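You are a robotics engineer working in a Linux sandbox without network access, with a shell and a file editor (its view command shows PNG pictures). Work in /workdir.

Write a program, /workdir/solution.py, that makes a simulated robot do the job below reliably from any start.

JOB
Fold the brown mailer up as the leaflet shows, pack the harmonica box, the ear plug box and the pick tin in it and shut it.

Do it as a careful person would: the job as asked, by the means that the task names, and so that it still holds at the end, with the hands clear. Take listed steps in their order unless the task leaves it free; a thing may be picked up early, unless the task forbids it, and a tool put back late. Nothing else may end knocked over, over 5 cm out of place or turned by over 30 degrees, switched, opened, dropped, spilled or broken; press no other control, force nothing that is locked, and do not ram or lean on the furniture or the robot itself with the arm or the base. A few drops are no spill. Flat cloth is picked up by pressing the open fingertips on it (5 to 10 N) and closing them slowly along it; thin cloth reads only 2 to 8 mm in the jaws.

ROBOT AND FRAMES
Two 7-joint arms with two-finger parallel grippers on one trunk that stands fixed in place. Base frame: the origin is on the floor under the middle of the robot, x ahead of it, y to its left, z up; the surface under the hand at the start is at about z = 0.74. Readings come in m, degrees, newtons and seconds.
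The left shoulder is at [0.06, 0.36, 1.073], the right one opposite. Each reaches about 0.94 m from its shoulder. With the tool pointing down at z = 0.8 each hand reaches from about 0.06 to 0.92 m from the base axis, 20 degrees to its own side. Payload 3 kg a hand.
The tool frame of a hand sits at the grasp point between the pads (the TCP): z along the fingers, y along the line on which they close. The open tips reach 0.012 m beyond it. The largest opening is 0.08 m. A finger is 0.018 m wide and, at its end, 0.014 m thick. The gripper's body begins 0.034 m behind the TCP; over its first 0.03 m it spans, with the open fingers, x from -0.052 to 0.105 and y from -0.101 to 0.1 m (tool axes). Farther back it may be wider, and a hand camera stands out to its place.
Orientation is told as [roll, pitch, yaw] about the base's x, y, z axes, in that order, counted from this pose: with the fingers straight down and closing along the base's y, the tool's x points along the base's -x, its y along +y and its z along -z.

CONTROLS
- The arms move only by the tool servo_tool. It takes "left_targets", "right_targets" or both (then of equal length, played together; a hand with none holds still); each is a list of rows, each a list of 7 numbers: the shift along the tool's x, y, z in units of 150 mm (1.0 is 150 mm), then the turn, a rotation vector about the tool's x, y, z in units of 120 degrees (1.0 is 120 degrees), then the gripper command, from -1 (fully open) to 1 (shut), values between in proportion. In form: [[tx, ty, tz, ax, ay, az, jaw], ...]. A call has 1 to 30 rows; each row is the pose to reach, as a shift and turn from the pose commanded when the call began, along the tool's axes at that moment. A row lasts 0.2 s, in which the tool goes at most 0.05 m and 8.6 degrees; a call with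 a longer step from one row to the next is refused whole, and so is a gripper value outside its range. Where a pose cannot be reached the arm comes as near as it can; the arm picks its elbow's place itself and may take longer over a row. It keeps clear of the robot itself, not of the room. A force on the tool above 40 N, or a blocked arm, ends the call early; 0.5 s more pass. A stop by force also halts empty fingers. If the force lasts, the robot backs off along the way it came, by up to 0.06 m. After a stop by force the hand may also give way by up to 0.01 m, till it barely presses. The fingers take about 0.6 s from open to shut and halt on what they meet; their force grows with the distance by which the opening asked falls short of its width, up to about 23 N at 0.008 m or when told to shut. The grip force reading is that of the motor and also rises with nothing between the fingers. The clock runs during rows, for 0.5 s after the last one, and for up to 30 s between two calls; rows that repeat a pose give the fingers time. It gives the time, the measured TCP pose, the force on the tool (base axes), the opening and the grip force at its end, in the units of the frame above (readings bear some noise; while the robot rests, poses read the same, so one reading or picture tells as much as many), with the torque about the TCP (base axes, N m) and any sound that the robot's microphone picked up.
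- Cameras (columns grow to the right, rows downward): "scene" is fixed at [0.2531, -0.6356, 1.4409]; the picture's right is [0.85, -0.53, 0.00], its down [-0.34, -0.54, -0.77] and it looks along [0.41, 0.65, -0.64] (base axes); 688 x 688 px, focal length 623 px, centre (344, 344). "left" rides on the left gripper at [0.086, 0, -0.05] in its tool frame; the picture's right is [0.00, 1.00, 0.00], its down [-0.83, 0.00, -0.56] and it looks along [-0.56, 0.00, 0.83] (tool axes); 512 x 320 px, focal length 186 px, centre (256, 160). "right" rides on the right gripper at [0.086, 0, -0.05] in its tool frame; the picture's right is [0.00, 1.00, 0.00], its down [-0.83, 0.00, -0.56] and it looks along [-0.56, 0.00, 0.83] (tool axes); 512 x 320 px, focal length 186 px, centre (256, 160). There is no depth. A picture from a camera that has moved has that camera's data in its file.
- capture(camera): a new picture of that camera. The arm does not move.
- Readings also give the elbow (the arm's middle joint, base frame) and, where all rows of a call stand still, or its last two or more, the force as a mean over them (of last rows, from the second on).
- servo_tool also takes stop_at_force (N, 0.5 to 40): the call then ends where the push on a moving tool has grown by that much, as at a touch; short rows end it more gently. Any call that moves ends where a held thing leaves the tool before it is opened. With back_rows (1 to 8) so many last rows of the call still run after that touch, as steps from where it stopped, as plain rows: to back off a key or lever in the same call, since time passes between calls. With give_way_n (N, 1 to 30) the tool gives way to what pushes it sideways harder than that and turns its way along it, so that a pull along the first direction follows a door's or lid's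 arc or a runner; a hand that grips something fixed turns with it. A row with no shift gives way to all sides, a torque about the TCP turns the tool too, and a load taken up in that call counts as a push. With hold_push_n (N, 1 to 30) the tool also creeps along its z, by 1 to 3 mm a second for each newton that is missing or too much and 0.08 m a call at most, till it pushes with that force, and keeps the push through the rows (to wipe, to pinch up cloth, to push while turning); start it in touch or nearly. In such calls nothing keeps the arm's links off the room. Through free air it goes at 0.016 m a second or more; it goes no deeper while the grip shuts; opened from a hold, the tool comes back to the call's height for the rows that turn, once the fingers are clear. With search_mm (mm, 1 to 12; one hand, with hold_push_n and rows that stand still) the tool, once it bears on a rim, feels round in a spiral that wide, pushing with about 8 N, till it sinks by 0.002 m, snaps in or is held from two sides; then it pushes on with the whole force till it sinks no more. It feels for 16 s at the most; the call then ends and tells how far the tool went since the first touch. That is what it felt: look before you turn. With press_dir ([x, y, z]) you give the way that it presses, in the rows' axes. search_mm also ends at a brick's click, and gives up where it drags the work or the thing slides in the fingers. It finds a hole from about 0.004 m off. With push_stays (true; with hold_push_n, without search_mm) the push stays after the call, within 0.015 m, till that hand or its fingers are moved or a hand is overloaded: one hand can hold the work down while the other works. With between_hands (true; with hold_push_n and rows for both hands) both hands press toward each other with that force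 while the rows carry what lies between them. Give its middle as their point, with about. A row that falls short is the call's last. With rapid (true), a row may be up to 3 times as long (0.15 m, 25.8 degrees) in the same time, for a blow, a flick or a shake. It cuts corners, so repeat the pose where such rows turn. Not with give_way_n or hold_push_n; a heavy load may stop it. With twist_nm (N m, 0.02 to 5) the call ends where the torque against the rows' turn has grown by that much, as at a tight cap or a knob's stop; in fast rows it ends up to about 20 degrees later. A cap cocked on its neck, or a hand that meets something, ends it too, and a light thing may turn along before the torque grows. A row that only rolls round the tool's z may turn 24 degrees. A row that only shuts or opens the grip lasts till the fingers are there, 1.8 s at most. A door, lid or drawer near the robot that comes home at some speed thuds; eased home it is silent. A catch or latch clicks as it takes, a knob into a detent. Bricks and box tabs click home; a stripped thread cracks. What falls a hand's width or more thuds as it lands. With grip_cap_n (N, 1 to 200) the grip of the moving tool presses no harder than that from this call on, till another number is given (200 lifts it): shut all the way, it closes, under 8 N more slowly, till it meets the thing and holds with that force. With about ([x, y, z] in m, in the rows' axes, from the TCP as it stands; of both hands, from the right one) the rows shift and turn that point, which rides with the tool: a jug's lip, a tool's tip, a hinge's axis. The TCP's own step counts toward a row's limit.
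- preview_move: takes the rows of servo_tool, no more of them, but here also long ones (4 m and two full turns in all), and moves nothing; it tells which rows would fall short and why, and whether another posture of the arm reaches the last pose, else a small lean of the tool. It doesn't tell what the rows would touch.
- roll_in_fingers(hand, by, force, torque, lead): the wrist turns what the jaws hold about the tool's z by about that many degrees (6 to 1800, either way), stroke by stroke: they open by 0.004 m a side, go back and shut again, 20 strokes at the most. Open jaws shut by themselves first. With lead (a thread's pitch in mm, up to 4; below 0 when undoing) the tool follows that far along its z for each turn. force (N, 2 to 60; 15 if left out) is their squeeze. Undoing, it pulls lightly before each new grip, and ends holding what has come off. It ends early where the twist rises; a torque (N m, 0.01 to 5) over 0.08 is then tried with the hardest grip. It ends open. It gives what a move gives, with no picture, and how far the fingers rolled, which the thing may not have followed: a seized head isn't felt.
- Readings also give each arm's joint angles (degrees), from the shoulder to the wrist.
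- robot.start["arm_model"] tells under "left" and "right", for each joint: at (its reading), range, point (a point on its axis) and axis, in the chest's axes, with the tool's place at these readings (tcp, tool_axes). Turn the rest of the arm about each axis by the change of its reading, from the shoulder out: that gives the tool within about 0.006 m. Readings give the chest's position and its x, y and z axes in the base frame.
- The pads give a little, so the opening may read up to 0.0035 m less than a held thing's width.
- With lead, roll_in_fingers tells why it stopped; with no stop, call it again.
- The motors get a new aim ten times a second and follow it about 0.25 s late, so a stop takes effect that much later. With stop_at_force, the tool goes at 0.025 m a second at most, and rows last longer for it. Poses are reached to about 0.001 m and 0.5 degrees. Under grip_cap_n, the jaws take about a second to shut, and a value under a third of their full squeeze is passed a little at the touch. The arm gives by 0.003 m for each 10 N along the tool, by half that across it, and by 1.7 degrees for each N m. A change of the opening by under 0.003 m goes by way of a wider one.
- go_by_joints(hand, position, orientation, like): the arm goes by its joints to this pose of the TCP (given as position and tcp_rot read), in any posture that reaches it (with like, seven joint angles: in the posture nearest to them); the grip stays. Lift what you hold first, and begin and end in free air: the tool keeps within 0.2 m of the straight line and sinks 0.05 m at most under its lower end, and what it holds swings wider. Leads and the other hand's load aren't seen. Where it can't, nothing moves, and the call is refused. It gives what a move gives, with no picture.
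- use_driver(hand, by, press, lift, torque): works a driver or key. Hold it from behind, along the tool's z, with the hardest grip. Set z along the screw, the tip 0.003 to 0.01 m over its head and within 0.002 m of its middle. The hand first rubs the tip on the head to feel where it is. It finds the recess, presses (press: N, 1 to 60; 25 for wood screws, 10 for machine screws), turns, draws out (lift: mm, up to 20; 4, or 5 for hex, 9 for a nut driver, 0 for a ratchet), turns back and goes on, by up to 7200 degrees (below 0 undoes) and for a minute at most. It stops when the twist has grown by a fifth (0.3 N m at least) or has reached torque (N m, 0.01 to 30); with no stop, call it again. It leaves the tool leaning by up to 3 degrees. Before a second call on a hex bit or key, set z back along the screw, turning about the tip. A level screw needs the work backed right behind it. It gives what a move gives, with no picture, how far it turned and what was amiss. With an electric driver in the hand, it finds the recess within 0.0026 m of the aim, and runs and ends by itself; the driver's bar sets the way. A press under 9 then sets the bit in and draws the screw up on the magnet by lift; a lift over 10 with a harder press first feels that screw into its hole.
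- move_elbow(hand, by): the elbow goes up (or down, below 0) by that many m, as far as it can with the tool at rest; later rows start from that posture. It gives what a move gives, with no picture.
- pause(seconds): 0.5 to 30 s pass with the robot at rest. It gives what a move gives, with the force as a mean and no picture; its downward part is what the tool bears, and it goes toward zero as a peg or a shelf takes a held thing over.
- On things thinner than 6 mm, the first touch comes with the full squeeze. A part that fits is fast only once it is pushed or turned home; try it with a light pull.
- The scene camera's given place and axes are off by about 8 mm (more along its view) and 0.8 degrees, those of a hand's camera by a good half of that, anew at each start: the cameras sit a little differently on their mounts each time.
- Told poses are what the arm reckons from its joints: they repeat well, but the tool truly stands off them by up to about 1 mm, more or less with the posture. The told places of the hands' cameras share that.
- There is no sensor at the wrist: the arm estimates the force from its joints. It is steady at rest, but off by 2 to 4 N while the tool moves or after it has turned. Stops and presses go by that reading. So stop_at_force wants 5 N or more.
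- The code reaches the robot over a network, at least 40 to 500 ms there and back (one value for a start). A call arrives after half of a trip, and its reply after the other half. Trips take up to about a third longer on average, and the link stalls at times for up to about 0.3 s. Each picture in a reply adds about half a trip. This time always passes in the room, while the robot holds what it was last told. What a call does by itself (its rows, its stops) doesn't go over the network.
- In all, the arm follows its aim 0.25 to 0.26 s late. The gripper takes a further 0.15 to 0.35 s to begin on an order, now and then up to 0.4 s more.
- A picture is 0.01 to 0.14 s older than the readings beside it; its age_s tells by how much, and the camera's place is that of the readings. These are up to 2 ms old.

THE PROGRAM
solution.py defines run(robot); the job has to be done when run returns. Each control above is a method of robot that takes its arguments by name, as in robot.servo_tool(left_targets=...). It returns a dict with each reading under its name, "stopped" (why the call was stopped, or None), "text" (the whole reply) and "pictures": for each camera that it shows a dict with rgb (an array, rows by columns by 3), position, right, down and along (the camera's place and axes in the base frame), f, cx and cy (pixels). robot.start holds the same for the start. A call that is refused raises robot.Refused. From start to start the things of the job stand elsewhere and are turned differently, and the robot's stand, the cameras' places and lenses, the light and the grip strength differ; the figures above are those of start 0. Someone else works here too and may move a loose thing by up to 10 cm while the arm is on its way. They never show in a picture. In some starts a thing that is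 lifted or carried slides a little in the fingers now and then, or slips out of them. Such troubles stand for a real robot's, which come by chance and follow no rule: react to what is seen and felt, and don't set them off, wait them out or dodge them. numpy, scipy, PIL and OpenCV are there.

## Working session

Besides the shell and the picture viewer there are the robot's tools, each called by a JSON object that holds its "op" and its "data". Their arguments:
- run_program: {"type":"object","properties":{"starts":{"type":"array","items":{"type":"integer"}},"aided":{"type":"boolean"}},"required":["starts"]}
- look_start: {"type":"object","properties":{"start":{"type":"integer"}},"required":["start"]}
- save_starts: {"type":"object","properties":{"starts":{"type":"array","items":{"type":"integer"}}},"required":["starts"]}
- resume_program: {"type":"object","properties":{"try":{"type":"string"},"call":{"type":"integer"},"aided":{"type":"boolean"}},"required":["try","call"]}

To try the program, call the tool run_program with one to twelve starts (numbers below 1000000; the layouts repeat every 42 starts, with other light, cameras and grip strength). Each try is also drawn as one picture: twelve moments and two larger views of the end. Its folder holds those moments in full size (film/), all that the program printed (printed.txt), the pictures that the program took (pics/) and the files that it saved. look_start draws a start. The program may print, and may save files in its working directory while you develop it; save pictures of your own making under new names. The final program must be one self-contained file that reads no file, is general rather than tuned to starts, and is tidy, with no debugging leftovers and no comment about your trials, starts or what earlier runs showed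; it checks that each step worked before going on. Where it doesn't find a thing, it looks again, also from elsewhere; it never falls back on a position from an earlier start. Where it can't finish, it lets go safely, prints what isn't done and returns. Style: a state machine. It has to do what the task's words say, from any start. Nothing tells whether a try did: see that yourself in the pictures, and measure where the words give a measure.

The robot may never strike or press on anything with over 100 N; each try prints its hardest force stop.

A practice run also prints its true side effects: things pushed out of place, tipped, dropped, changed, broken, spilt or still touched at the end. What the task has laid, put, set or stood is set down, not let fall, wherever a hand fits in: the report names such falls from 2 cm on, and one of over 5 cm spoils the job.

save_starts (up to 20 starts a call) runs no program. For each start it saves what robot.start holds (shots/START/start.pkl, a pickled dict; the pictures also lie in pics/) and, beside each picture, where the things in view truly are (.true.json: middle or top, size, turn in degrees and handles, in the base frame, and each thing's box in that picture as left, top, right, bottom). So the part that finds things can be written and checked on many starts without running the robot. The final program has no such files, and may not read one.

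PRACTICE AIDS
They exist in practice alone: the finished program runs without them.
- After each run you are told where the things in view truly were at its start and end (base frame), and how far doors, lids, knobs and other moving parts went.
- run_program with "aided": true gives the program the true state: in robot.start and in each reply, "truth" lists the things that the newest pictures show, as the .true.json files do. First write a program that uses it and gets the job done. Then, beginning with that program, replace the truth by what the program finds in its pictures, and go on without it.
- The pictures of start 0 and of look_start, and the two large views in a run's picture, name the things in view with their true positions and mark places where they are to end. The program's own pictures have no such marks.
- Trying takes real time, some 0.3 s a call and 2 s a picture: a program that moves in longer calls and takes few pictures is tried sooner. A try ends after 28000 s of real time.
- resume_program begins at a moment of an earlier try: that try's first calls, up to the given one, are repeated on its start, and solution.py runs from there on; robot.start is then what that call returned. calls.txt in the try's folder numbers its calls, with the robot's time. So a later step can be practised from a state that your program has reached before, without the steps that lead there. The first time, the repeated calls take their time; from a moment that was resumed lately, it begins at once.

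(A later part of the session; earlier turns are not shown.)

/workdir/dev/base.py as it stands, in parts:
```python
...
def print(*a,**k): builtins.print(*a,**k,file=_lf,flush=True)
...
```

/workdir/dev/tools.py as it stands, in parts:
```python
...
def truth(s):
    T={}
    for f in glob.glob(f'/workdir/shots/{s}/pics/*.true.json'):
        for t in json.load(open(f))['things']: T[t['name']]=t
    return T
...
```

```bash
cd /workdir; cat dev/sim.py; echo ------; cat dev/ls.py; echo -----; cat dev/tools.py; cat dev/last.sh; cat dev/pics.py; nproc; free -g
```

```text
"""My own rough stand-in for the robot, for planning motions."""
import numpy as np, mujoco, cv2, sys, pickle
from scipy.spatial.transform import Rotation as Rot
from scipy.spatial import ConvexHull
sys.path.insert(0,'/workdir/dev')
import tools
R0=np.diag([-1.,1.,-1.])
def rmat(v): return Rot.from_rotvec(v).as_matrix()
def rvec(R): return Rot.from_matrix(R).as_rotvec()
def rect(x0,x1,y0,y1): return [(x0,y0),(x1,y0),(x1,y1),(x0,y1)]
# name: parent, pivot, axis, crease length, outline
PAN={'base':(None,(0,0),None,0,rect(-49,49,-88.2,88.2)),
 'FW':('base',(-49,0),(0,1,0),170,rect(-123,-49,-86,86)),
 'BW':('base',(49,0),(0,-1,0),170,rect(49,122.1,-86,86)),
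 'LID':('BW',(122.1,0),(0,-1,0),154,rect(122.1,216.6,-78,78)),
 'TF':('LID',(216.6,0),(0,-1,0),144,[(216.6,-72),(257,-72),(275,-65),(282,-47),(282,47),(275,65),(257,72),(216.6,72)])}
for n,s in(('L',1),('R',-1)):
    m=lambda P,sx=1:[(sx*x,s*y) for x,y in P]
    ear=[(52.5,84.8),(119.5,84.8),(119,104),(104,129),(56,129),(52.5,125)]
    PAN[n+'FE']=('FW',(-86,s*84.8),(s,0,0),67,m(ear,-1))
    PAN[n+'BE']=('BW',(86,s*84.8),(s,0,0),67,m(ear))
    PAN[n+'O']=('base',(0,s*88.2),(s,0,0),100,m(rect(-50.5,50.5,88.2,161.3)))
    PAN[n+'T']=(n+'O',(0,s*161.3),(s,0,0),101,m(rect(-46,46,161.3,168.1)))
    PAN[n+'I']=(n+'T',(0,s*168.1),(s,0,0),92,m([(-46,168.1),(46,168.1),(43,239.3),(-43,239.3)]))
    PAN[n+'W']=('LID',(168,s*77.2),(s,0,0),84,m([(126,77.2),(209,77.2),(186,140.5),(165,140.5),(146,121),(133,100)]))
LONG={'FW':'front wall','BW':'back wall','LID':'lid','TF':'tuck flap'}
for n,w in(('L','left'),('R','right')):
    LONG.update({n+'FE':w+' front ear',n+'BE':w+' back ear',n+'O':w+' outer wall',n+'T':w+' wall top',n+'I':w+' inner wall',n+'W':w+' lid wing'})
def slab(P,t=1.5): return np.array([(x,y,z) for x,y in P for z in(-t,t)],float)
def stack(L): return np.array([(sx*x,y,z) for z,x,y0,y1 in L for sx in(-1,1) for y in(y0,y1)],float)
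def cyl(r,z0,z1,n=12): return np.array([(r*np.cos(a),r*np.sin(a),z) for a in np.arange(n)*2*np.pi/n for z in(z0,z1)])
def box(c,h,R=np.eye(3)): return np.array([(a,b,d) for a in(-1,1) for b in(-1,1) for d in(-1,1)])*h@R.T+c
Rs=rmat([0,np.radians(55),0])
HAND={'body':stack([(-34,17,-92,92),(-40,21,-101,100),(-85,26,-103,100),(-104,31,-96,70)]),'l7':cyl(44,-108,-290),
 'pilot':stack([(-108,22,-88,0),(-140,22,-88,0)]),
 'blk':box([-40,0,-65],[12,16,21]),'cam':box([86,0,-50],[14,14,14],Rs),'stalk':box([52,0,-74],[5,5,35],Rs)}
FING={'tip':stack([(12,8.7,0,13.5),(-6,8.8,0,14.5)]),'root':stack([(-6,8.8,8,14.5),(-27,10.5,17,26),(-36,10.5,17,26)])}
ITEMS={'harmonica box':(106,32,22,.08,(40,70,170)),'ear plug box':(68,48,18,.03,(40,150,70)),'pick tin':(61,37,17,.03,(200,40,40))}
class Refused(Exception): pass
def fk(mod,q):
    R=np.eye(3); t=np.zeros(3); P=[];Ax=[]
    for p,a,d in zip(mod['point'],mod['axis'],np.radians(np.array(q)-mod['at'])):
        p=np.array(p);a=np.array(a); P.append(R@p+t); Ax.append(R@a)
        r=rmat(a*d); t=t+R@(p-r@p); R=R@r
    o=np.array([0,0,1.073])
    return R@mod['tcp']+t+o,R@np.array(mod['tool_axes']).T,np.array(P)+o,np.array(Ax)
def ik(mod,q,p,R):
    rg=np.array(mod['range']); q=np.array(q,float); mid=rg.mean(1); hw=(rg[:,1]-rg[:,0])/2
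    for it in range(40):
        t,Rc,P,Ax=fk(mod,q); e=np.r_[p-t,0.3*rvec(R@Rc.T)]
        if it>1 and np.abs(e).max()<3e-4: break
        J=np.vstack([np.cross(Ax,t-P).T,0.3*Ax.T]); Ji=J.T@np.linalg.inv(J@J.T+1e-4*np.eye(6))
        u=(q-mid)/hw; g=-(0.02*u*[0,0,1,0,.5,0,0]+0.08*u**7) if it<3 else 0*u
        q=np.clip(q+np.clip(np.degrees(Ji@e+(np.eye(7)-Ji@J)@g),-12,12),rg[:,0],rg[:,1])
    return q,np.linalg.norm(e)
class Sim:
    Refused=Refused
    def __init__(s,start=1,pose=None,mu_f=0.6,mu_c=0.5,mu_t=0.55,kk=1.0,angles=None,lock=(),items=True,noslip=3):
        T=tools.truth(start); st=tools.start(start); s.mod=st['arm_model']; s.kk=kk
        s.meshes={}; s.col={}
        def geom(name,V,col,cls,mass=None):
            s.meshes[name]=V/1000; s.col[name]=col
            return f'<geom name="{name}" type="mesh" mesh="{name}" class="{cls}"'+(f' mass="{mass}"' if mass else '')+'/>'
        def body(n):
            par,pv,ax,L,P=PAN[n]; V=slab(P)-[*pv,0]
            g=geom(n,V,(190,145,95),'card',max(ConvexHull(P).volume*0.5e-6,5e-4))+''.join(body(k) for k in PAN if PAN[k][0]==n)
            if par is None: return g
            d=(np.array(pv)-PAN[par][1])/1000
            return f'<body name="{n}" pos="{d[0]} {d[1]} 0"><joint name="{n}" axis="{ax[0]} {ax[1]} {ax[2]}" range="-60 {138 if n in ("FW","BW") else 152}" damping="{L*3e-5}" armature="2e-5" frictionloss="{L*1e-5}"/>{g}</body>'
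        if pose is None: pose=(*T['brown mailer']['centre'][:2],T['brown mailer']['yaw']+90)
        sh=np.array(T.get('folded blue baby shirt',{'centre':[.545,-.295,.77]})['centre']); s.off=off=sh-[.545,-.295,.77]
        x=f'<body name="base" pos="{pose[0]} {pose[1]} 0.7415" euler="0 0 {pose[2]}"><freejoint name="base"/>{body("base")}</body>'
        s.boxes={}
        def sbox(n,c,h,col,cls='table',e=''):
            s.boxes[n]=np.array(h); s.col[n]=col
            return f'<geom name="{n}" type="box" pos="{c[0]} {c[1]} {c[2]}" size="{h[0]} {h[1]} {h[2]}" class="{cls}" {e}/>'
        x+='<geom name="table" type="plane" pos="0 0 0.74" size="2 2 .1" class="table"/>'
        x+=sbox('tabletop',off+[.655,-.3,.72],[.3,.73,.0195],(225,195,130),e='contype="0" conaffinity="0"')
        x+=sbox('shirts',off+[.55,-.295,.76],[.093,.083,.02],(70,120,170))+sbox('leaflet',off+[.775,-.225,.873],[.004,.21,.15],(230,230,230),e='euler="0 28 0"')
        x+=sbox('roomwall',off+[1.0,0,1.2],[.02,1,.46],None)
        for n,(a,b,c,m,col) in ITEMS.items():
            if items and n in T:
                t=T[n]; x+=f'<body name="{n}" pos="{t["centre"][0]} {t["centre"][1]} {0.74+c/2000}" euler="0 0 {t["yaw"]}"><freejoint name="{n}"/>'+sbox(n,[0,0,0],np.array([a,b,c])/2000,col,'card',f'mass="{m}"')+'</body>'
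        eq=''
        for h in('left','right'):
            H=h[0]; p=st[h+'_position']
            x+=f'<body name="{h}" pos="{p[0]} {p[1]} {p[2]}" quat="0 0 1 0" gravcomp="1"><freejoint name="{h}"/><inertial pos="0 0 0" mass="3" diaginertia=".03 .03 .03"/>'
            for k,V in HAND.items(): x+=geom(H+'.'+k,V,(50,50,50) if k in('cam','stalk','blk') else (225,225,240) if h=='left' else (240,225,225),'hand')
            for sg,f in((1,'p'),(-1,'m')):
                x+=f'<body name="{H}{f}" gravcomp="1"><joint name="{H}{f}" type="slide" axis="0 {sg} 0" range="0 0.0402" damping="60" armature="0.3"/>'+''.join(geom(f'{H}.{k}{f}',V*[1,sg,1],(60,60,60) if k=='tip' else (170,170,170),'finger',.01) for k,V in FING.items())+'</body>'
            x+='</body>'; eq+=f'<joint joint1="{H}p" joint2="{H}m" solref="0.004 1"/>'
            x+=f'<body name="{H}w" mocap="true" pos="0 {2 if H=="l" else -2} 2">'+geom(H+'.wrist',cyl(50,-55,55),(200,200,200),'arm'+H)+'</body>'
            x+=f'<body name="{H}f" mocap="true" pos="1 {2 if H=="l" else -2} 2">'+geom(H+'.fore',cyl(55,0,390),(200,200,200),'arm'+H)+'</body>'
        ex=''.join(f'<exclude body1="{a}" body2="{b}"/>' for h in('left','right') for a,b in((h[0]+'p',h[0]+'m'),(h,h[0]+'w'),(h,h[0]+'f')))
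        xml=f'''<mujoco><option timestep="0.002" integrator="implicitfast" cone="elliptic" impratio="5" noslip_iterations="{noslip}"/>
<default><geom solref="0.005 1" solimp="0.97 0.995 0.001"/><default class="card"><geom friction="{mu_c}"/></default><default class="table"><geom friction="{mu_t}" priority="1"/></default>
<default class="hand"><geom friction="0.6" priority="2"/></default><default class="arml"><geom friction="0.6"/></default><default class="armr"><geom friction="0.6"/></default><default class="finger"><geom friction="{mu_f}" priority="2"/></default></default>
<asset>{''.join(f'<mesh name="{n}" vertex="{" ".join("%.5f"%v for v in V.ravel())}"/>' for n,V in s.meshes.items())}</asset>
<worldbody>{x}</worldbody><contact>{ex}</contact><equality>{eq}{''.join(f'<connect name="{n}lock" body1="{n}I" body2="base" anchor="0 {sg*.073} 0" active="false" solref="0.02 1"/>' for n,sg in(("L",1),("R",-1)))}</equality></mujoco>'''
        s.m=m=mujoco.MjModel.from_xml_string(xml); s.d=d=mujoco.MjData(m)
        for n,sg in(('L',1),('R',-1)): m.eq_data[m.eq(n+'lock').id,3:6]=[0,sg*.0814,0]
        s.names=[n for n in PAN if n!='base']; s.jid=[m.joint(n).id for n in s.names]; s.qa=m.jnt_qposadr[s.jid]; s.L=np.array([PAN[n][3] for n in s.names]); s.mx=np.zeros(16); s.rest=np.zeros(16)
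        for n,v in (angles or {}).items():
            i=s.names.index(n); v=v if isinstance(v,tuple) else (v,v/.6+14); d.qpos[s.qa[i]]=np.radians(v[0]); s.mx[i]=v[1]; s.rest[i]=.59*max(0,v[1]-14)
        for n in lock: d.eq_active[m.eq(n+'lock').id]=1
        s.cmd={h:[np.array(st[h+'_position']),R0.copy(),0.08] for h in('left','right')}; s.q={h:np.array(s.mod[h]['at']) for h in s.cmd}; s.cap={h:23 for h in s.cmd}
        s.F={h:np.zeros(3) for h in s.cmd}; s.con={}; s.sound=[]; s.frames=[]
        s.hid={h:(m.body(h).id,m.jnt_dofadr[m.joint(h).id],m.jnt_qposadr[m.joint(h[0]+'p').id],m.jnt_dofadr[m.joint(h[0]+'p').id]) for h in s.cmd}
        for h,(b,v,_,_) in s.hid.items(): m.dof_damping[v:v+3]=130; m.dof_damping[v+3:v+6]=2
        s.gn=[m.geom(i).name for i in range(m.ngeom)]
        mujoco.mj_forward(m,d); s.play({},0.3); s.con={}; s.start=s.reply(); s.start['arm_model']=s.mod
    def play(s,tg,dur):
        m,d=s.m,s.d; n=max(1,int(round(dur/0.004))); a={h:[c[0].copy(),c[1].copy(),c[2]] for h,c in s.cmd.items()}
        qs={}; dq=np.zeros(3); f6=np.zeros(6)
        for h in s.cmd:
            t=tg.get(h,a[h]); q0=np.roll(Rot.from_matrix(a[h][1]).as_quat(),1); q1=np.roll(Rot.from_matrix(t[1]).as_quat(),1)
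            qs[h]=(a[h][0],t[0]-a[h][0],q0,q1*np.sign(q0@q1)-q0,t[2]); s.cmd[h]=list(t)
            if h in tg or d.time==0:
                s.q[h],e=ik(s.mod[h],s.q[h],t[0],t[1])
                if e>2e-3: s.con[(h,'UNREACH')]=max(s.con.get((h,'UNREACH'),0),e*1000)
                _,_,P,Ax=fk(s.mod[h],s.q[h])
                for k,z in(('w',Ax[5]),('f',P[3]-P[5])):
                    i=m.body(h[0]+k).mocapid[0]; d.mocap_pos[i]=P[5]; mujoco.mju_quatZ2Vec(d.mocap_quat[i],z/np.linalg.norm(z))
        for i in range(n):
            u=(i+1)/n
            for h,(p0,dp,q0,dqq,g) in qs.items():
                b,v,fq,fv=s.hid[h]; R=d.xmat[b].reshape(3,3); e=p0+dp*u-d.xpos[b]; z=R[:,2]
                F=e*[2000,1500,2700]; s.F[h]=-F+130*d.qvel[v:v+3]; q=q0+dqq*u; mujoco.mju_normalize4(q); mujoco.mju_subQuat(dq,q,d.xquat[b])
                d.qfrc_applied[v:v+3]=F; d.qfrc_applied[v+3:v+6]=34*dq
                d.qfrc_applied[fv:fv+2]=min(23,max(-s.cap[h],2900*((g if g>1e-4 else -.008)-d.qpos[fq]-d.qpos[fq+1])))
                m.dof_damping[fv:fv+2]=max(60,abs(d.qfrc_applied[fv])/0.067)
            if i%5==0:
                th=np.degrees(d.qpos[s.qa]); s.mx=np.maximum(s.mx,th)
                rg=14+.41*np.maximum(0,s.mx-14); s.rest=np.clip(s.rest,th-rg,th+rg); m.qpos_spring[s.qa]=np.radians(s.rest); m.jnt_stiffness[s.jid]=s.kk*s.L/170*np.interp(s.mx,[14,64,90,150],[.13,.104,.094,.085])/np.radians(rg)
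                for k,sg in(('L',1),('R',-1)):
                    e=m.eq(k+'lock').id
                    if not d.eq_active[e]:
                        B=d.body(k+'I'); Z=d.body('base'); tip=(B.xpos+B.xmat.reshape(3,3)[:,1]*sg*.073-Z.xpos)@Z.xmat.reshape(3,3)
                        if abs(tip[1]*sg-.0814)<.0012 and tip[2]<.0015: d.eq_active[e]=1; s.sound.append('click')
                tot={}
                for j in range(d.ncon):
                    g1,g2=d.contact.geom[j]; k=tuple(sorted((s.gn[g1],s.gn[g2])))
                    if 'table' in k and '.' not in k[0]: continue
                    mujoco.mj_contactForce(m,d,j,f6); tot[k]=tot.get(k,0)+f6[0]
                for k,f in tot.items(): s.con[k]=max(s.con.get(k,0),f)
            mujoco.mj_step(m,d,2)
    def reply(s,stopped=None):
        d=s.d; r={'stopped':stopped,'text':'t: 0'+('\n'+stopped if stopped else '')+''.join('\nsound: '+x for x in s.sound),'t':d.time,'pictures':{}}
        if s.sound: r['sound']='a click'
        s.sound=[]
        for h,(b,v,fq,fv) in s.hid.items():
            r[h+'_position']=d.xpos[b].round(4).tolist(); r[h+'_tcp_rot']=Rot.from_matrix(d.xmat[b].reshape(3,3)@R0).as_euler('xyz',degrees=True).round(2).tolist()
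            r[h+'_wrist_force']=s.F[h].round(1).tolist(); r[h+'_grip_width']=d.qpos[fq]+d.qpos[fq+1]; r[h+'_joint angles']=s.q[h].round(1).tolist(); r[h+'_grasp_force']=max(0,-d.qfrc_applied[fv])
        R=d.body('base').xmat.reshape(3,3)
        T=[{'name':'brown mailer','centre':d.body('base').xpos.tolist(),'yaw':np.degrees(np.arctan2(R[1,0],R[0,0]))-90,'tilt':int(round(np.degrees(np.arccos(min(1,R[2,2])))))}]
        T+=[{'name':'brown mailer '+LONG[n],'now':float(np.degrees(d.qpos[a])),'pivot':d.body(n).xpos.tolist()} for n,a in zip(s.names,s.qa)]
        for n in ITEMS:
            if n in s.boxes:
                R=d.body(n).xmat.reshape(3,3); T.append({'name':n,'centre':d.body(n).xpos.tolist(),'yaw':np.degrees(np.arctan2(R[1,0],R[0,0])),'tilt':int(round(np.degrees(np.arccos(min(1,R[2,2])))))})
        r['truth']=T; r['contacts']=' '.join(f'{a}~{b}:{f:.0f}' for (a,b),f in s.con.items() if f>(.3 if '.' in a+b else 2)); s.con={}
        return r
    def servo_tool(s,left_targets=None,right_targets=None,stop_at_force=None,grip_cap_n=None):
        P={h:np.array(x) for h,x in(('left',left_targets),('right',right_targets)) if x}; a={h:list(s.cmd[h]) for h in P}; F0=dict(s.F); stop=None
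        if grip_cap_n:
            for h in P: s.cap[h]=min(23,grip_cap_n)
        for i in range(len(next(iter(P.values())))):
            tg={h:[a[h][0]+a[h][1]@x[i,:3]*.15,a[h][1]@rmat(np.radians(x[i,3:6]*120)),(1-x[i,6])*.04] for h,x in P.items()}
            mv=max(np.linalg.norm(tg[h][0]-s.cmd[h][0])+np.linalg.norm(rvec(tg[h][1].T@s.cmd[h][1])) for h in P); dg=max(abs(tg[h][2]-s.cmd[h][2]) for h in P)
            s.play(tg,max(0.2,dg/.08*.7) if mv<1e-6 else 0.2)
            for h in s.cmd:
                if np.linalg.norm(s.F[h])>40 or (stop_at_force and h in P and np.linalg.norm(s.F[h]-F0[h])>stop_at_force): stop=f'stopped in row {i+1} ({h} hand): force; commanded pose'
            if stop:
                for h in P: b=s.hid[h][0]; s.cmd[h][:2]=s.d.xpos[b].copy(),s.d.xmat[b].reshape(3,3).copy()
                break
        s.play({},0.3); return s.reply(stop)
    def pause(s,seconds): s.play({},min(seconds,1)); return s.reply()
    def capture(s,camera): r=s.reply(); r['pictures']={camera:None}; return r
    def polys(s,skip=('fore',)):
        if not hasattr(s,'faces'):
            s.faces={n:(V,faces(V)) for n,V in {**s.meshes,**{n:box([0,0,0],h) for n,h in s.boxes.items()}}.items()}
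        out=[]
        for n,(V,F) in s.faces.items():
            if s.col[n] is None or n[2:] in skip: continue
            o=s.d.geom(n) if n in s.boxes else s.d.body(int(s.m.geom(n).bodyid[0])); Wd=V@o.xmat.reshape(3,3).T+o.xpos
            out+=[(Wd[f],s.col[n]) for f in F]
        return out
    def shot(s,label,views=((180,15),(90,10),(215,45)),span=.42,size=330,at=(0,0,.1)):
        B=s.d.body('base'); R=B.xmat.reshape(3,3); a=np.degrees(np.arctan2(R[1,0],R[0,0])); P=s.polys()
        for k,(az,el) in enumerate(views): s.frames.append((render(P,B.xpos+R@at,az+a,el,span,size),label if k==0 else ''))
    def save(s,cols=6,path='/workdir/v/a.png'): tools.sheet([f for f,_ in s.frames],cols,path,[l for _,l in s.frames])
def faces(V):
    H=ConvexHull(V); out=[]; seen=[]
    for e in H.equations:
        if any(np.abs(e-q).max()<1e-5 for q in seen): continue
        seen.append(e); i=np.where(np.abs(V@e[:3]+e[3])<1e-7)[0]; c=V[i]-V[i].mean(0); u=c[0]; w=np.cross(e[:3],u)
        out.append(i[np.argsort(np.arctan2(c@w,c@u))])
    return out
def render(polys,at,az,el,span,size):
    az,el=np.radians([az,el]); e=np.array([np.cos(az)*np.cos(el),np.sin(az)*np.cos(el),np.sin(el)]); r=np.array([-np.sin(az),np.cos(az),0]); C=np.array([r,np.cross(r,e),-e])
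    im=np.full((size,size,3),255,'u1'); zb=np.full((size,size),1e9); Y,X=np.mgrid[:size,:size]
    for P,col in polys:
        Q=(P-at)@C.T*size/span+[size/2,size/2,0]; n=np.cross(Q-Q.mean(0),np.roll(Q,-1,0)-Q.mean(0)).sum(0); n/=np.linalg.norm(n)+1e-12
        if n[2]>-1e-3: continue
        mk=np.zeros((size,size),'u1'); q=np.round(Q[:,:2]).astype('i4'); cv2.fillConvexPoly(mk,q,1); cv2.polylines(mk,[q],True,2); y,x=np.nonzero(mk)
        z=np.clip(Q[0,2]-(n[0]*(x-Q[0,0])+n[1]*(y-Q[0,1]))/n[2],Q[:,2].min(),Q[:,2].max()); ok=z<zb[y,x]; y,x=y[ok],x[ok]; zb[y,x]=z[ok]
        im[y,x]=np.outer(np.where(mk[y,x]==2,.45,1),np.array(col)*(.7+.3*abs(n@[.3,.5,.81])))
    return im
def load(*files):
    g={'__name__':'sol'}; exec(compile(''.join(open('/workdir/dev/'+f).read() for f in files),'sol','exec'),g)
    import builtins; g['print']=builtins.print; return g
------
import sys,os; sys.path.insert(0,'/workdir/dev'); os.chdir('/workdir/tmp')
from sim import *
f=sys.argv[1].split(','); kw=eval('dict(%s)'%sys.argv[2]); tags=sys.argv[3].split(',') if len(sys.argv)>3 else []
g=load('base.py',*f); S=Sim(**kw)
try: g['run'](S,lambda t:S.shot(t) if t in tags else None)
finally:
    if S.frames: S.save()
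-----
import pickle,json,glob,numpy as np,cv2
from PIL import Image
def proj(pic,P):
    d=np.asarray(P,float)-pic['position']; z=d@pic['along']
    return np.stack([pic['cx']+pic['f']*(d@pic['right'])/z,pic['cy']+pic['f']*(d@pic['down'])/z],-1),z
def ortho(pic,c,a,xr,yr,res,z=0.743):
    xs=np.arange(xr[1],xr[0],-res); ys=np.arange(yr[1],yr[0],-res)
    X,Y=np.meshgrid(xs,ys,indexing='ij')
    P=np.stack([c[0]+np.cos(a)*X-np.sin(a)*Y,c[1]+np.sin(a)*X+np.cos(a)*Y,0*X+z],-1)
    uv,d=proj(pic,P); uv[d<0]=-9
    return cv2.remap(pic['rgb'],(uv[...,0]-.5).astype('f4'),(uv[...,1]-.5).astype('f4'),cv2.INTER_CUBIC)
def truth(s):
    T={}
    for f in glob.glob(f'/workdir/shots/{s}/pics/*.true.json'):
        for t in json.load(open(f))['things']: T[t['name']]=t
    return T
def start(s): return pickle.load(open(f'/workdir/shots/{s}/start.pkl','rb'))
def loadpic(path):
    p={k:(np.array(v) if isinstance(v,list) else v) for k,v in json.load(open(path[:-4]+'.json')).items()}
    p['rgb']=np.array(Image.open(path).convert('RGB')); return p
def sheet(ims,cols,path='/workdir/v/a.png',labels=None):
    h=max(i.shape[0] for i in ims); w=max(i.shape[1] for i in ims)
    rows=-(-len(ims)//cols); out=np.zeros((rows*h,cols*w,3),'u1')
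    for k,i in enumerate(ims):
        i=np.ascontiguousarray(i).copy()
        if labels: cv2.putText(i,str(labels[k]),(3,14),0,0.5,(0,0,0),3); cv2.putText(i,str(labels[k]),(3,14),0,0.5,(255,255,0),1)
        out[k//cols*h:k//cols*h+i.shape[0],k%cols*w:k%cols*w+i.shape[1]]=i
    Image.fromarray(out).save(path)
def recs(run):
    out=[]
    with open(run+'/rec.pkl','rb') as f:
        while True:
            try: out.append(pickle.load(f))
            except EOFError: return out
def lastrun(k=-1): return sorted(glob.glob('/workdir/runs/*'),key=lambda s:int(s.split('/')[-1].split('_')[0]))[k]
cd /workdir; for d in $(ls -dv runs/* | tail -${2:-1}); do echo == $d; cat $d/log.txt | cut -c1-${3:-170} | tail -n ${1:-60}; done
import sys; sys.path.insert(0,'/workdir/dev')
from tools import *
# pics.py [pattern] [cols] [x0,y0,x1,y1,scale] [run]
a=sys.argv[1:]+[None]*4
fs=sorted(glob.glob((('/workdir/runs/'+a[3]) if a[3] else lastrun())+'/pics/*'+(a[0] or '')+'*.png')); ims=[np.array(Image.open(f).convert('RGB')) for f in fs]
if a[2] and a[2]!='-':
    x0,y0,x1,y1,k=eval(a[2]); ims=[cv2.resize(i[y0:y1,x0:x1],None,fx=k,fy=k,interpolation=cv2.INTER_CUBIC) for i in ims]
sheet(ims,int(a[1] or 3),labels=[f.split('/')[-1][:-4] for f in fs])
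2
               total        used        free      shared  buff/cache   available
Mem:               3           0           3           0           0           3
Swap:              0           0           0
```

```bash
cd /workdir; cat dev/lay.py; python3 dev/lay.py; ls start0/pics
```

```text
import sys; sys.path.insert(0,'/workdir/dev')
from sim import *
ims=[]
for k in range(40):
    T=tools.truth(k); im=np.full((190,250,3),255,'u1')
    sh=T.get('folded blue baby shirt')
    if not sh or 'brown mailer' not in T: ims.append(im); continue
    off=np.array(sh['centre'][:2])-[.545,-.295]
    px=lambda P:np.round(np.stack([(0.62-(np.array(P)-off)[:,1])*240,(1.0-(np.array(P)-off)[:,0])*240],1)).astype('i4')
    cv2.fillPoly(im,[px(np.array(rect(.355,.94,-.6,.43))+off)],(235,220,180))
    def rot(t): a=np.radians(t); return np.array([[np.cos(a),-np.sin(a)],[np.sin(a),np.cos(a)]])
    m=T['brown mailer']
    for n,p in PAN.items(): cv2.fillPoly(im,[px(np.array(p[4])@rot(m['yaw']+90).T/1000+m['centre'][:2])],(120,70,30) if n=='FW' else (190,145,95))
    for n,col in (('harmonica box',(40,70,170)),('ear plug box',(40,150,70)),('pick tin',(200,40,40)),('folded blue baby shirt',(110,150,200)),('mailer leaflet',(150,150,150))):
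        if n in T: t=T[n]; a,b=np.array(t['size'][:2])/2; cv2.fillPoly(im,[px(np.array(rect(-a,a,-b,b))@rot(t['yaw']).T+t['centre'][:2])],col)
    cv2.putText(im,'%.2f %.2f'%tuple(off),(3,185),0,.4,(0,0,0)); ims.append(im)
tools.sheet(ims,7,labels=range(40))
000_left.json
000_left.png
000_right.json
000_right.png
000_scene.json
000_scene.png
```

View /workdir/v/a.png

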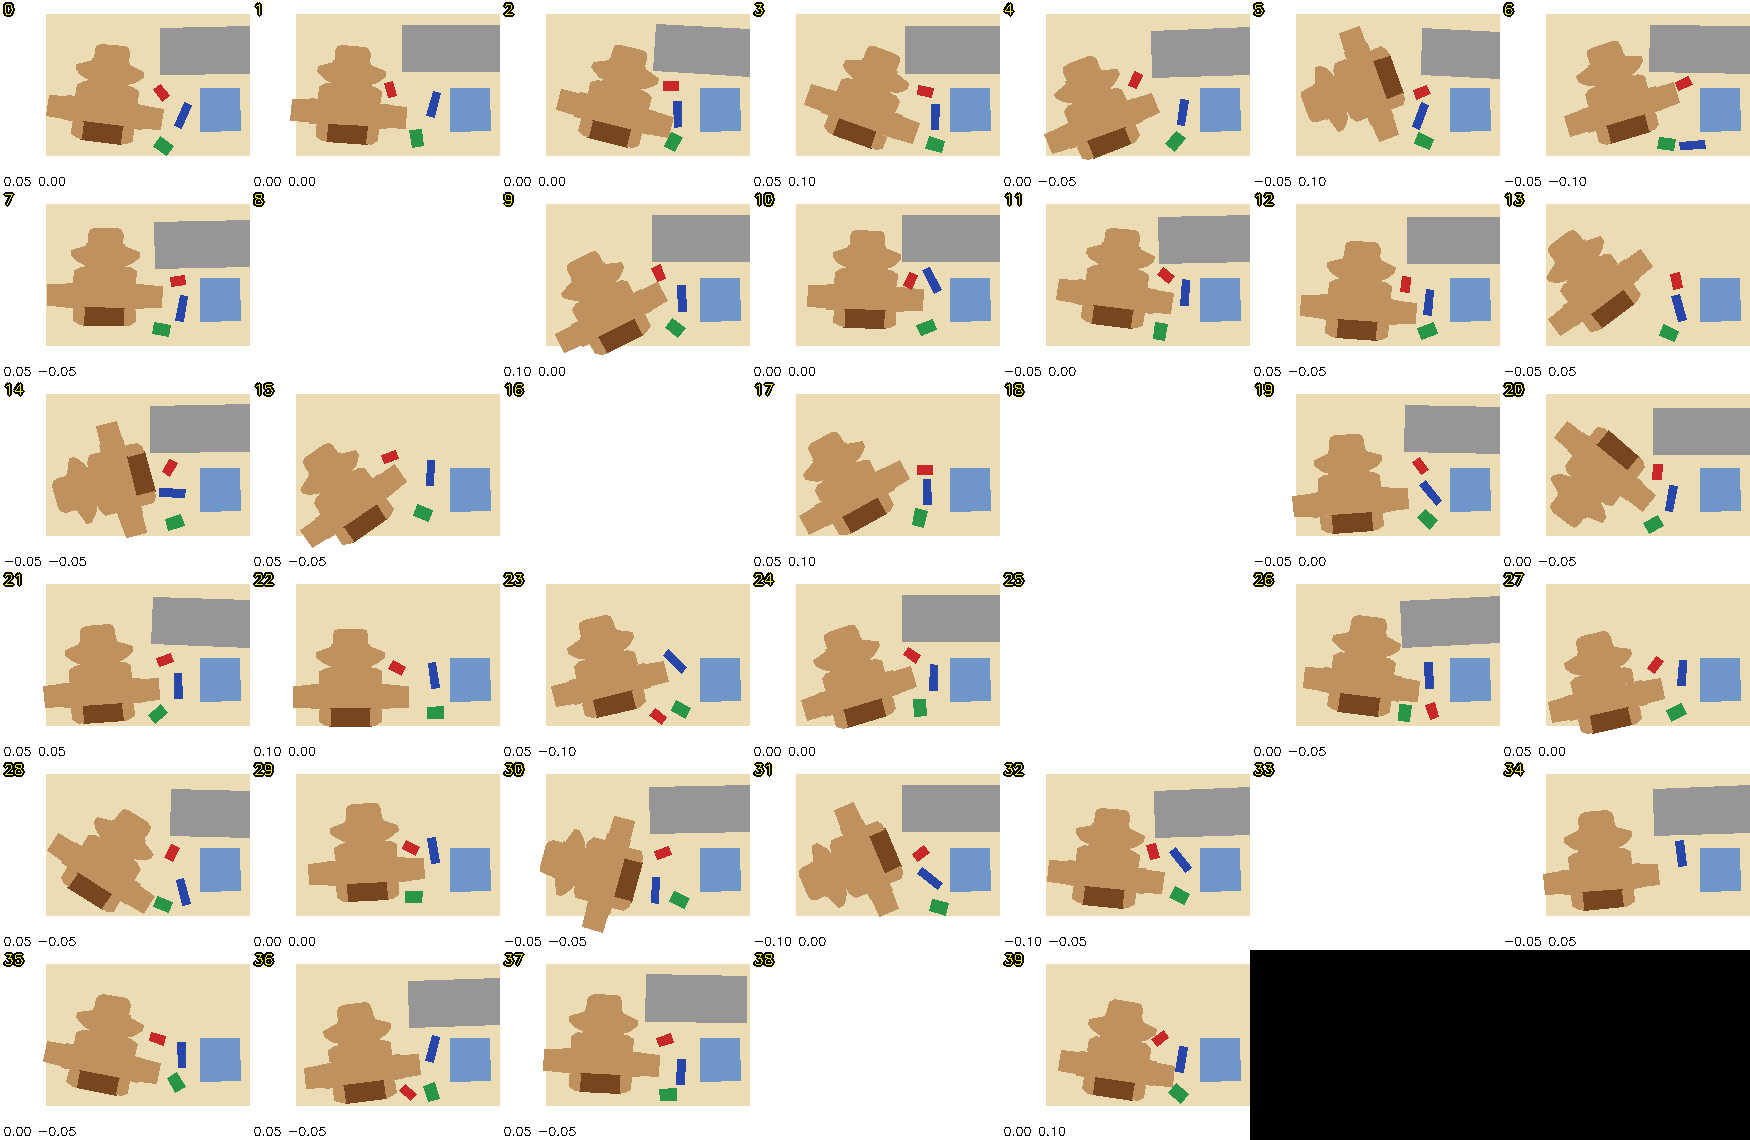

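View /workdir/start0/pics/000_scene.png

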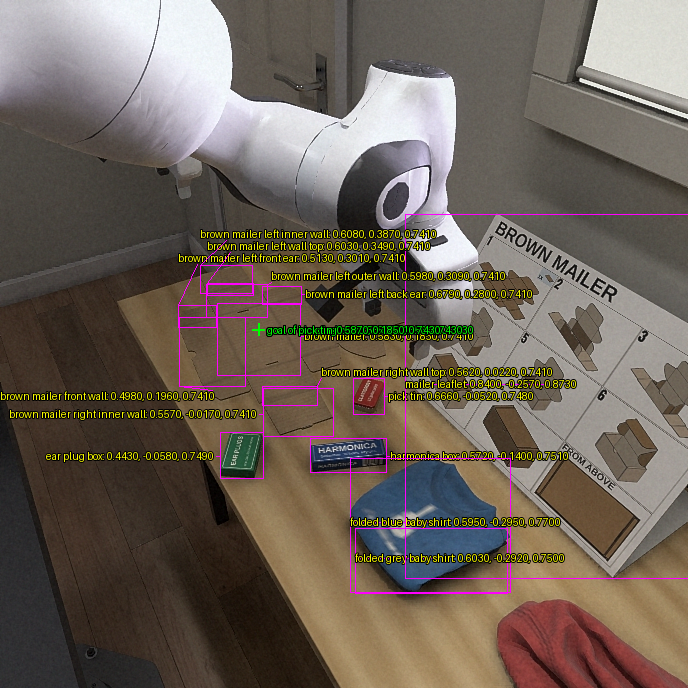

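```bash
cd /workdir; python3 -c "
import sys; sys.path.insert(0,'dev')
from tools import *
T=truth(7)
for k in ('brown mailer','brown mailer lid','brown mailer tuck flap','brown mailer left lid wing','brown mailer back wall','harmonica box'): print(T.get(k))
print(list(T))
"; cat runs/040_start7/log.txt | cut -c1-150 | tail -32; cat runs/043*/log.txt | cut -c1-150; cat dev/e22.py
```

```text
{'name': 'brown mailer', 'centre': [0.61, 0.136, 0.741], 'size': [0.176, 0.098, 0.003], 'yaw': -91.0, 'tilt': 0, 'foot_top_z': [0.74, 0.743], 'box': [162, 107, 251, 150]}
None
None
None
{'name': 'brown mailer back wall', 'centre': [0.696, 0.135, 0.741], 'moves': 'turns', 'axis': [-0.01, -1.0, 0.0], 'pivot': [0.659, 0.135, 0.741], 'now': -0.0, 'shut_open': [90.0, 0.0], 'box': [175, 150, 251, 175]}
{'name': 'harmonica box', 'centre': [0.559, -0.185, 0.751], 'size': [0.106, 0.032, 0.022], 'yaw': -11.0, 'tilt': 0, 'foot_top_z': [0.74, 0.762], 'box': [12, 77, 64, 136]}
['brown mailer', 'harmonica box', 'brown mailer inside', 'ear plug box', 'pick tin', 'brown mailer left front ear', 'folded blue baby shirt', 'brown mailer left outer wall', 'brown mailer front wall', 'brown mailer left wall top', 'folded grey baby shirt', 'mailer leaflet', 'brown mailer left inner wall', 'brown mailer left back ear', 'brown mailer back wall', 'brown mailer right inner wall']
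23 rel t=62 L e[-0.4 -0.2 -0.4] F[-3 -6 2] w0 R e[2.2 -0.6 4.7] F[2 -4 7] w3 :: FW=89 LFE=84 | 617 135 741 y0 t0 
24 fw72 t=64 R e[1.0 0.1 4.6] F[-0 -3 10] w3 :: FW=71 LFE=84 | 619 135 742 y0 t0 
26 raised t=70 L e[0.1 -0.4 -0.5] F[-2 -1 2] w0 R e[0.6 -0.6 -0.0] F[1 -2 0] w3 :: FW=63 LFE=84 | 617 134 784 y0 t9 
27 under t=71 L e[0.4 3.7 0.1] F[-2 5 3] w0 R e[-0.2 -2.5 -0.2] F[1 -7 0] w3 :: FW=63 LFE=84 | 617 131 782 y0 t9 
28 lowered t=74 L e[-0.0 0.2 -0.5] F[-3 0 4] w0 R e[-0.0 -0.5 4.8] F[-1 -5 11] w3 :: FW=72 LFE=84 LO=8 LT=8 LI=7 | 618 134 742 y0 t0 
29 a25 t=75 L e[-0.1 0.8 -0.2] F[-2 1 3] w0 :: FW=72 LFE=84 LO=14 LT=12 LI=12 | 619 134 742 y0 t0 
30 a45 t=77 L e[-0.2 1.1 0.1] F[-2 1 5] w10 :: FW=71 LFE=84 LO=33 LT=14 LI=11 | 619 134 742 y0 t0 
31 a65 t=79 L e[-0.4 0.5 -0.2] F[-4 0 4] w34 :: FW=71 LFE=84 LO=58 LT=10 LI=7 | 619 134 742 y0 t0 
32 a86 t=80 L e[-0.1 0.2 0.1] F[-0 -1 3] w34 :: FW=71 LFE=87 LO=84 LT=9 LI=6 | 619 134 742 y-1 t0 
33 fw90 t=82 R e[1.0 1.0 4.6] F[0 -1 9] w3 :: FW=90 LFE=89 LO=85 LT=8 LI=5 | 621 136 741 y0 t0 
34 slide t=84 L e[0.1 0.8 0.0] F[1 -2 5] w34 :: FW=90 LFE=89 LO=85 LT=7 LI=4 | 621 136 742 y0 t0 
35 b30 t=86 L e[-0.2 1.0 0.2] F[-0 2 5] w33 :: FW=90 LFE=90 LO=90 LT=19 LI=12 | 621 136 742 y0 t0 
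36 b60 t=88 L e[0.1 0.5 0.8] F[-0 4 4] w33 :: FW=90 LFE=90 LO=90 LT=48 LI=12 | 621 136 742 y0 t0 
37 b90 t=90 L e[0.5 0.2 1.2] F[-2 0 6] w34 :: FW=90 LFE=90 LO=90 LT=96 LI=9 | 622 136 741 y0 t0 
38 b100 t=91 L e[0.6 -1.1 2.3] F[-2 -1 7] w34 :: FW=90 LFE=90 LO=90 LT=100 LI=17 | 622 136 741 y0 t0 
39 z55 g34 t=92 L e[0.1 0.4 0.3] F[-4 2 4] w34 :: FW=90 LFE=90 LO=90 LT=97 LI=10 | 622 136 742 y0 t0 
40 z50 g32 t=95 L e[0.3 -0.1 -0.1] F[-2 -1 6] w32 :: FW=90 LFE=89 LO=89 LT=98 LI=30 | 622 134 741 y0 t0 
41 z44 g30 t=96 L e[0.1 0.2 -0.0] F[-0 -2 7] w30 :: FW=90 LFE=90 LO=90 LT=100 LI=44 | 622 135 741 y0 t0 
42 z38 g28 t=98 L e[-0.1 -0.0 -0.9] F[-1 -2 5] w28 :: FW=90 LFE=90 LO=90 LT=99 LI=54 | 622 135 741 y0 t0 
43 z38 g20 t=100 L e[-0.7 -0.0 -0.8] F[0 -4 3] w22 :: FW=90 LFE=90 LO=90 LT=99 LI=62 | 621 135 742 y0 t0 
44 z38 g15 t=101 L e[-0.1 -0.8 0.0] F[-0 -4 4] w19 :: FW=90 LFE=89 LO=89 LT=92 LI=72 | 622 136 742 y0 t0 
45 z38 g12 t=102 L e[-0.5 -1.3 0.0] F[-0 -6 4] w18 :: FW=90 LFE=89 LO=89 LT=88 LI=77 | 622 136 742 y0 t0 
46 z38 g9 t=104 L e[-0.2 -2.5 0.0] F[-1 -7 4] w18 :: FW=90 LFE=89 LO=89 LT=88 LI=78 | 622 136 741 y0 t0 
47 pinch t=104 L e[-0.1 -2.3 0.1] F[-1 -7 4] w18 :: FW=90 LFE=89 LO=89 LT=87 LI=79 | 622 136 741 y0 t0 
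48 open t=107 L e[-0.0 -2.7 1.8] F[-1 -3 3] w30 :: FW=90 LFE=89 LO=89 LT=85 LI=74 | 622 136 742 y0 t0 
49 up t=109 L e[-0.3 0.8 0.2] F[-1 -1 3] w30 :: FW=90 LFE=86 LO=50 LT=58 LI=44 | 621 137 742 y0 t0 
51 free t=113 L e[0.2 0.6 -0.3] F[-1 -1 2] w30 R e[-0.4 -0.1 -0.7] F[4 -2 -1] w50 :: FW=65 LFE=84 LO=50 LT=58 LI=44 | 625 136 742 y1 t0 
NOTE 52 ['stopped in row 4 (left hand):  40 N ']
NOTE 53 ['stopped in row 18 (left hand):  40 N ']
NOTE 54 ['stopped in row 18 (left hand):  40 N ']
RESYNC left 0.6 1.3 2.9 -3 1 13
FW=65 BW=0 LFE=79 LBE=1 RFE=-0 LO=41 LT=68 LI=51 RO=0 RT=0 LW=1 | 625 134 741 y2 t0
5 pinch 81.9 2.7 t=135 L e[0.4 0.0 0.6] F[-2 -2 6] w9 :: FW=85 LFE=90 LO=90 LT=70 LI=110 | 624 136 742 y0 t0 
6 z35 tab 81.9 2.7 t=136 L e[1.2 0.3 4.8] F[-3 -1 15] w9 :: FW=85 LFE=90 LO=90 LT=70 LI=110 | 624 136 741 y0 t0 
7 z32 tab 81.8 2.7 t=137 L e[1.2 0.1 7.7] F[-6 0 22] w9 :: FW=85 LFE=90 LO=90 LT=70 LI=110 | 624 136 741 y0 t0 
8 z29 tab 81.9 1.7 t=138 L e[1.1 0.1 9.6] F[-7 -0 26] w10 :: FW=85 LFE=90 LO=90 LT=79 LI=101 | 624 136 741 y0 t0 
NOTE 9 ['heard: click']
9 z26 tab 82.0 1.2 t=139 L e[1.2 -0.2 12.1] F[-6 1 32] w10 :: FW=85 LFE=90 LO=90 LT=83 LI=98 | 624 136 741 y0 t0 
10 z23 tab 81.9 -0.1 t=140 L e[1.6 -0.5 13.4] F[-7 0 32] w10 :: FW=85 LFE=90 LO=90 LT=94 LI=86 | 624 135 741 y0 t0 
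11 z21 tab 81.9 -0.1 t=141 L e[2.1 -0.5 13.3] F[-7 1 33] w10 :: FW=85 LFE=90 LO=90 LT=94 LI=86 | 624 135 741 y0 t0 
12 g8 tab 81.8 -0.1 t=143 L e[2.7 -0.2 13.2] F[-2 -2 2] w10 :: FW=85 LFE=89 LO=90 LT=94 LI=86 | 625 135 742 y0 t0 
13 g10 tab 80.9 -0.0 t=145 L e[1.9 -0.8 8.3] F[-3 -2 20] w10 :: FW=85 LFE=90 LO=90 LT=94 LI=86 | 624 134 741 y0 t0 
14 g12 tab 80.6 -0.0 t=147 L e[2.1 -0.6 8.2] F[-2 -2 21] w12 :: FW=85 LFE=90 LO=90 LT=93 LI=86 | 624 134 741 y0 t0 
15 g14 tab 80.8 0.0 t=150 L e[2.2 -0.3 8.2] F[-3 -2 20] w14 :: FW=85 LFE=90 LO=90 LT=93 LI=86 | 624 135 741 y0 t0 
16 g10 tab 80.6 0.1 t=151 L e[2.0 -0.5 8.4] F[-2 -1 21] w11 :: FW=84 LFE=89 LO=90 LT=93 LI=86 | 624 135 743 y0 t1 
17 g0 tab 81.9 0.0 t=153 L e[2.3 -0.0 8.3] F[-1 -1 21] w10 :: FW=84 LFE=89 LBE=2 LO=90 LT=93 LI=87 | 624 134 743 y0 t1 
19 up 80.6 0.2 t=157 L e[-0.5 0.0 -0.8] F[-2 -2 4] w30 :: FW=84 LFE=89 LO=90 LT=92 LI=87 | 620 135 742 y0 t0 
def run(robot,shot=None):
    J=Job(robot); A=J.A; s=J; h='right'
    Rd=ry(30)@R0
    A.go('left',Way(campose(J.c+J.M@[-80,60,200],Rd),Rd),free=True); A.snap('left'); J.locate()
    A.go('left',s.way((80,80,200),rz(-90)@R0))
    s.hold('left',90,40,ry(20)@rz(-179)@R0,50); s.locate()
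    R=side(-1,22,-1)
    P=lambda x,z=60,**k:s.way((x,-75,z),R,gap=0,**k)
    A.go(h,P(-25,140),P(-25,v=15),free=True)
    for x in (-40,-44,-48,-52,-56,-60,-66,-72): A.go(h,P(x,v=2)); log(A,f'x{x}','r')
    A.go(h,P(-40,v=10),P(-40,120)); log(A,'free','r')
    A.go(h,P(-130,120),P(-130,55,v=15),free=True); s.locate()
    for x in (-92,-86,-80,-76,-72,-68,-64,-60,-56): A.go(h,P(x,55,v=3)); log(A,f'x{x}','r')
    A.go(h,P(-100,v=10),P(-100,120)); log(A,'free','r'); A.pause(30); log(A,'30s','r')
```

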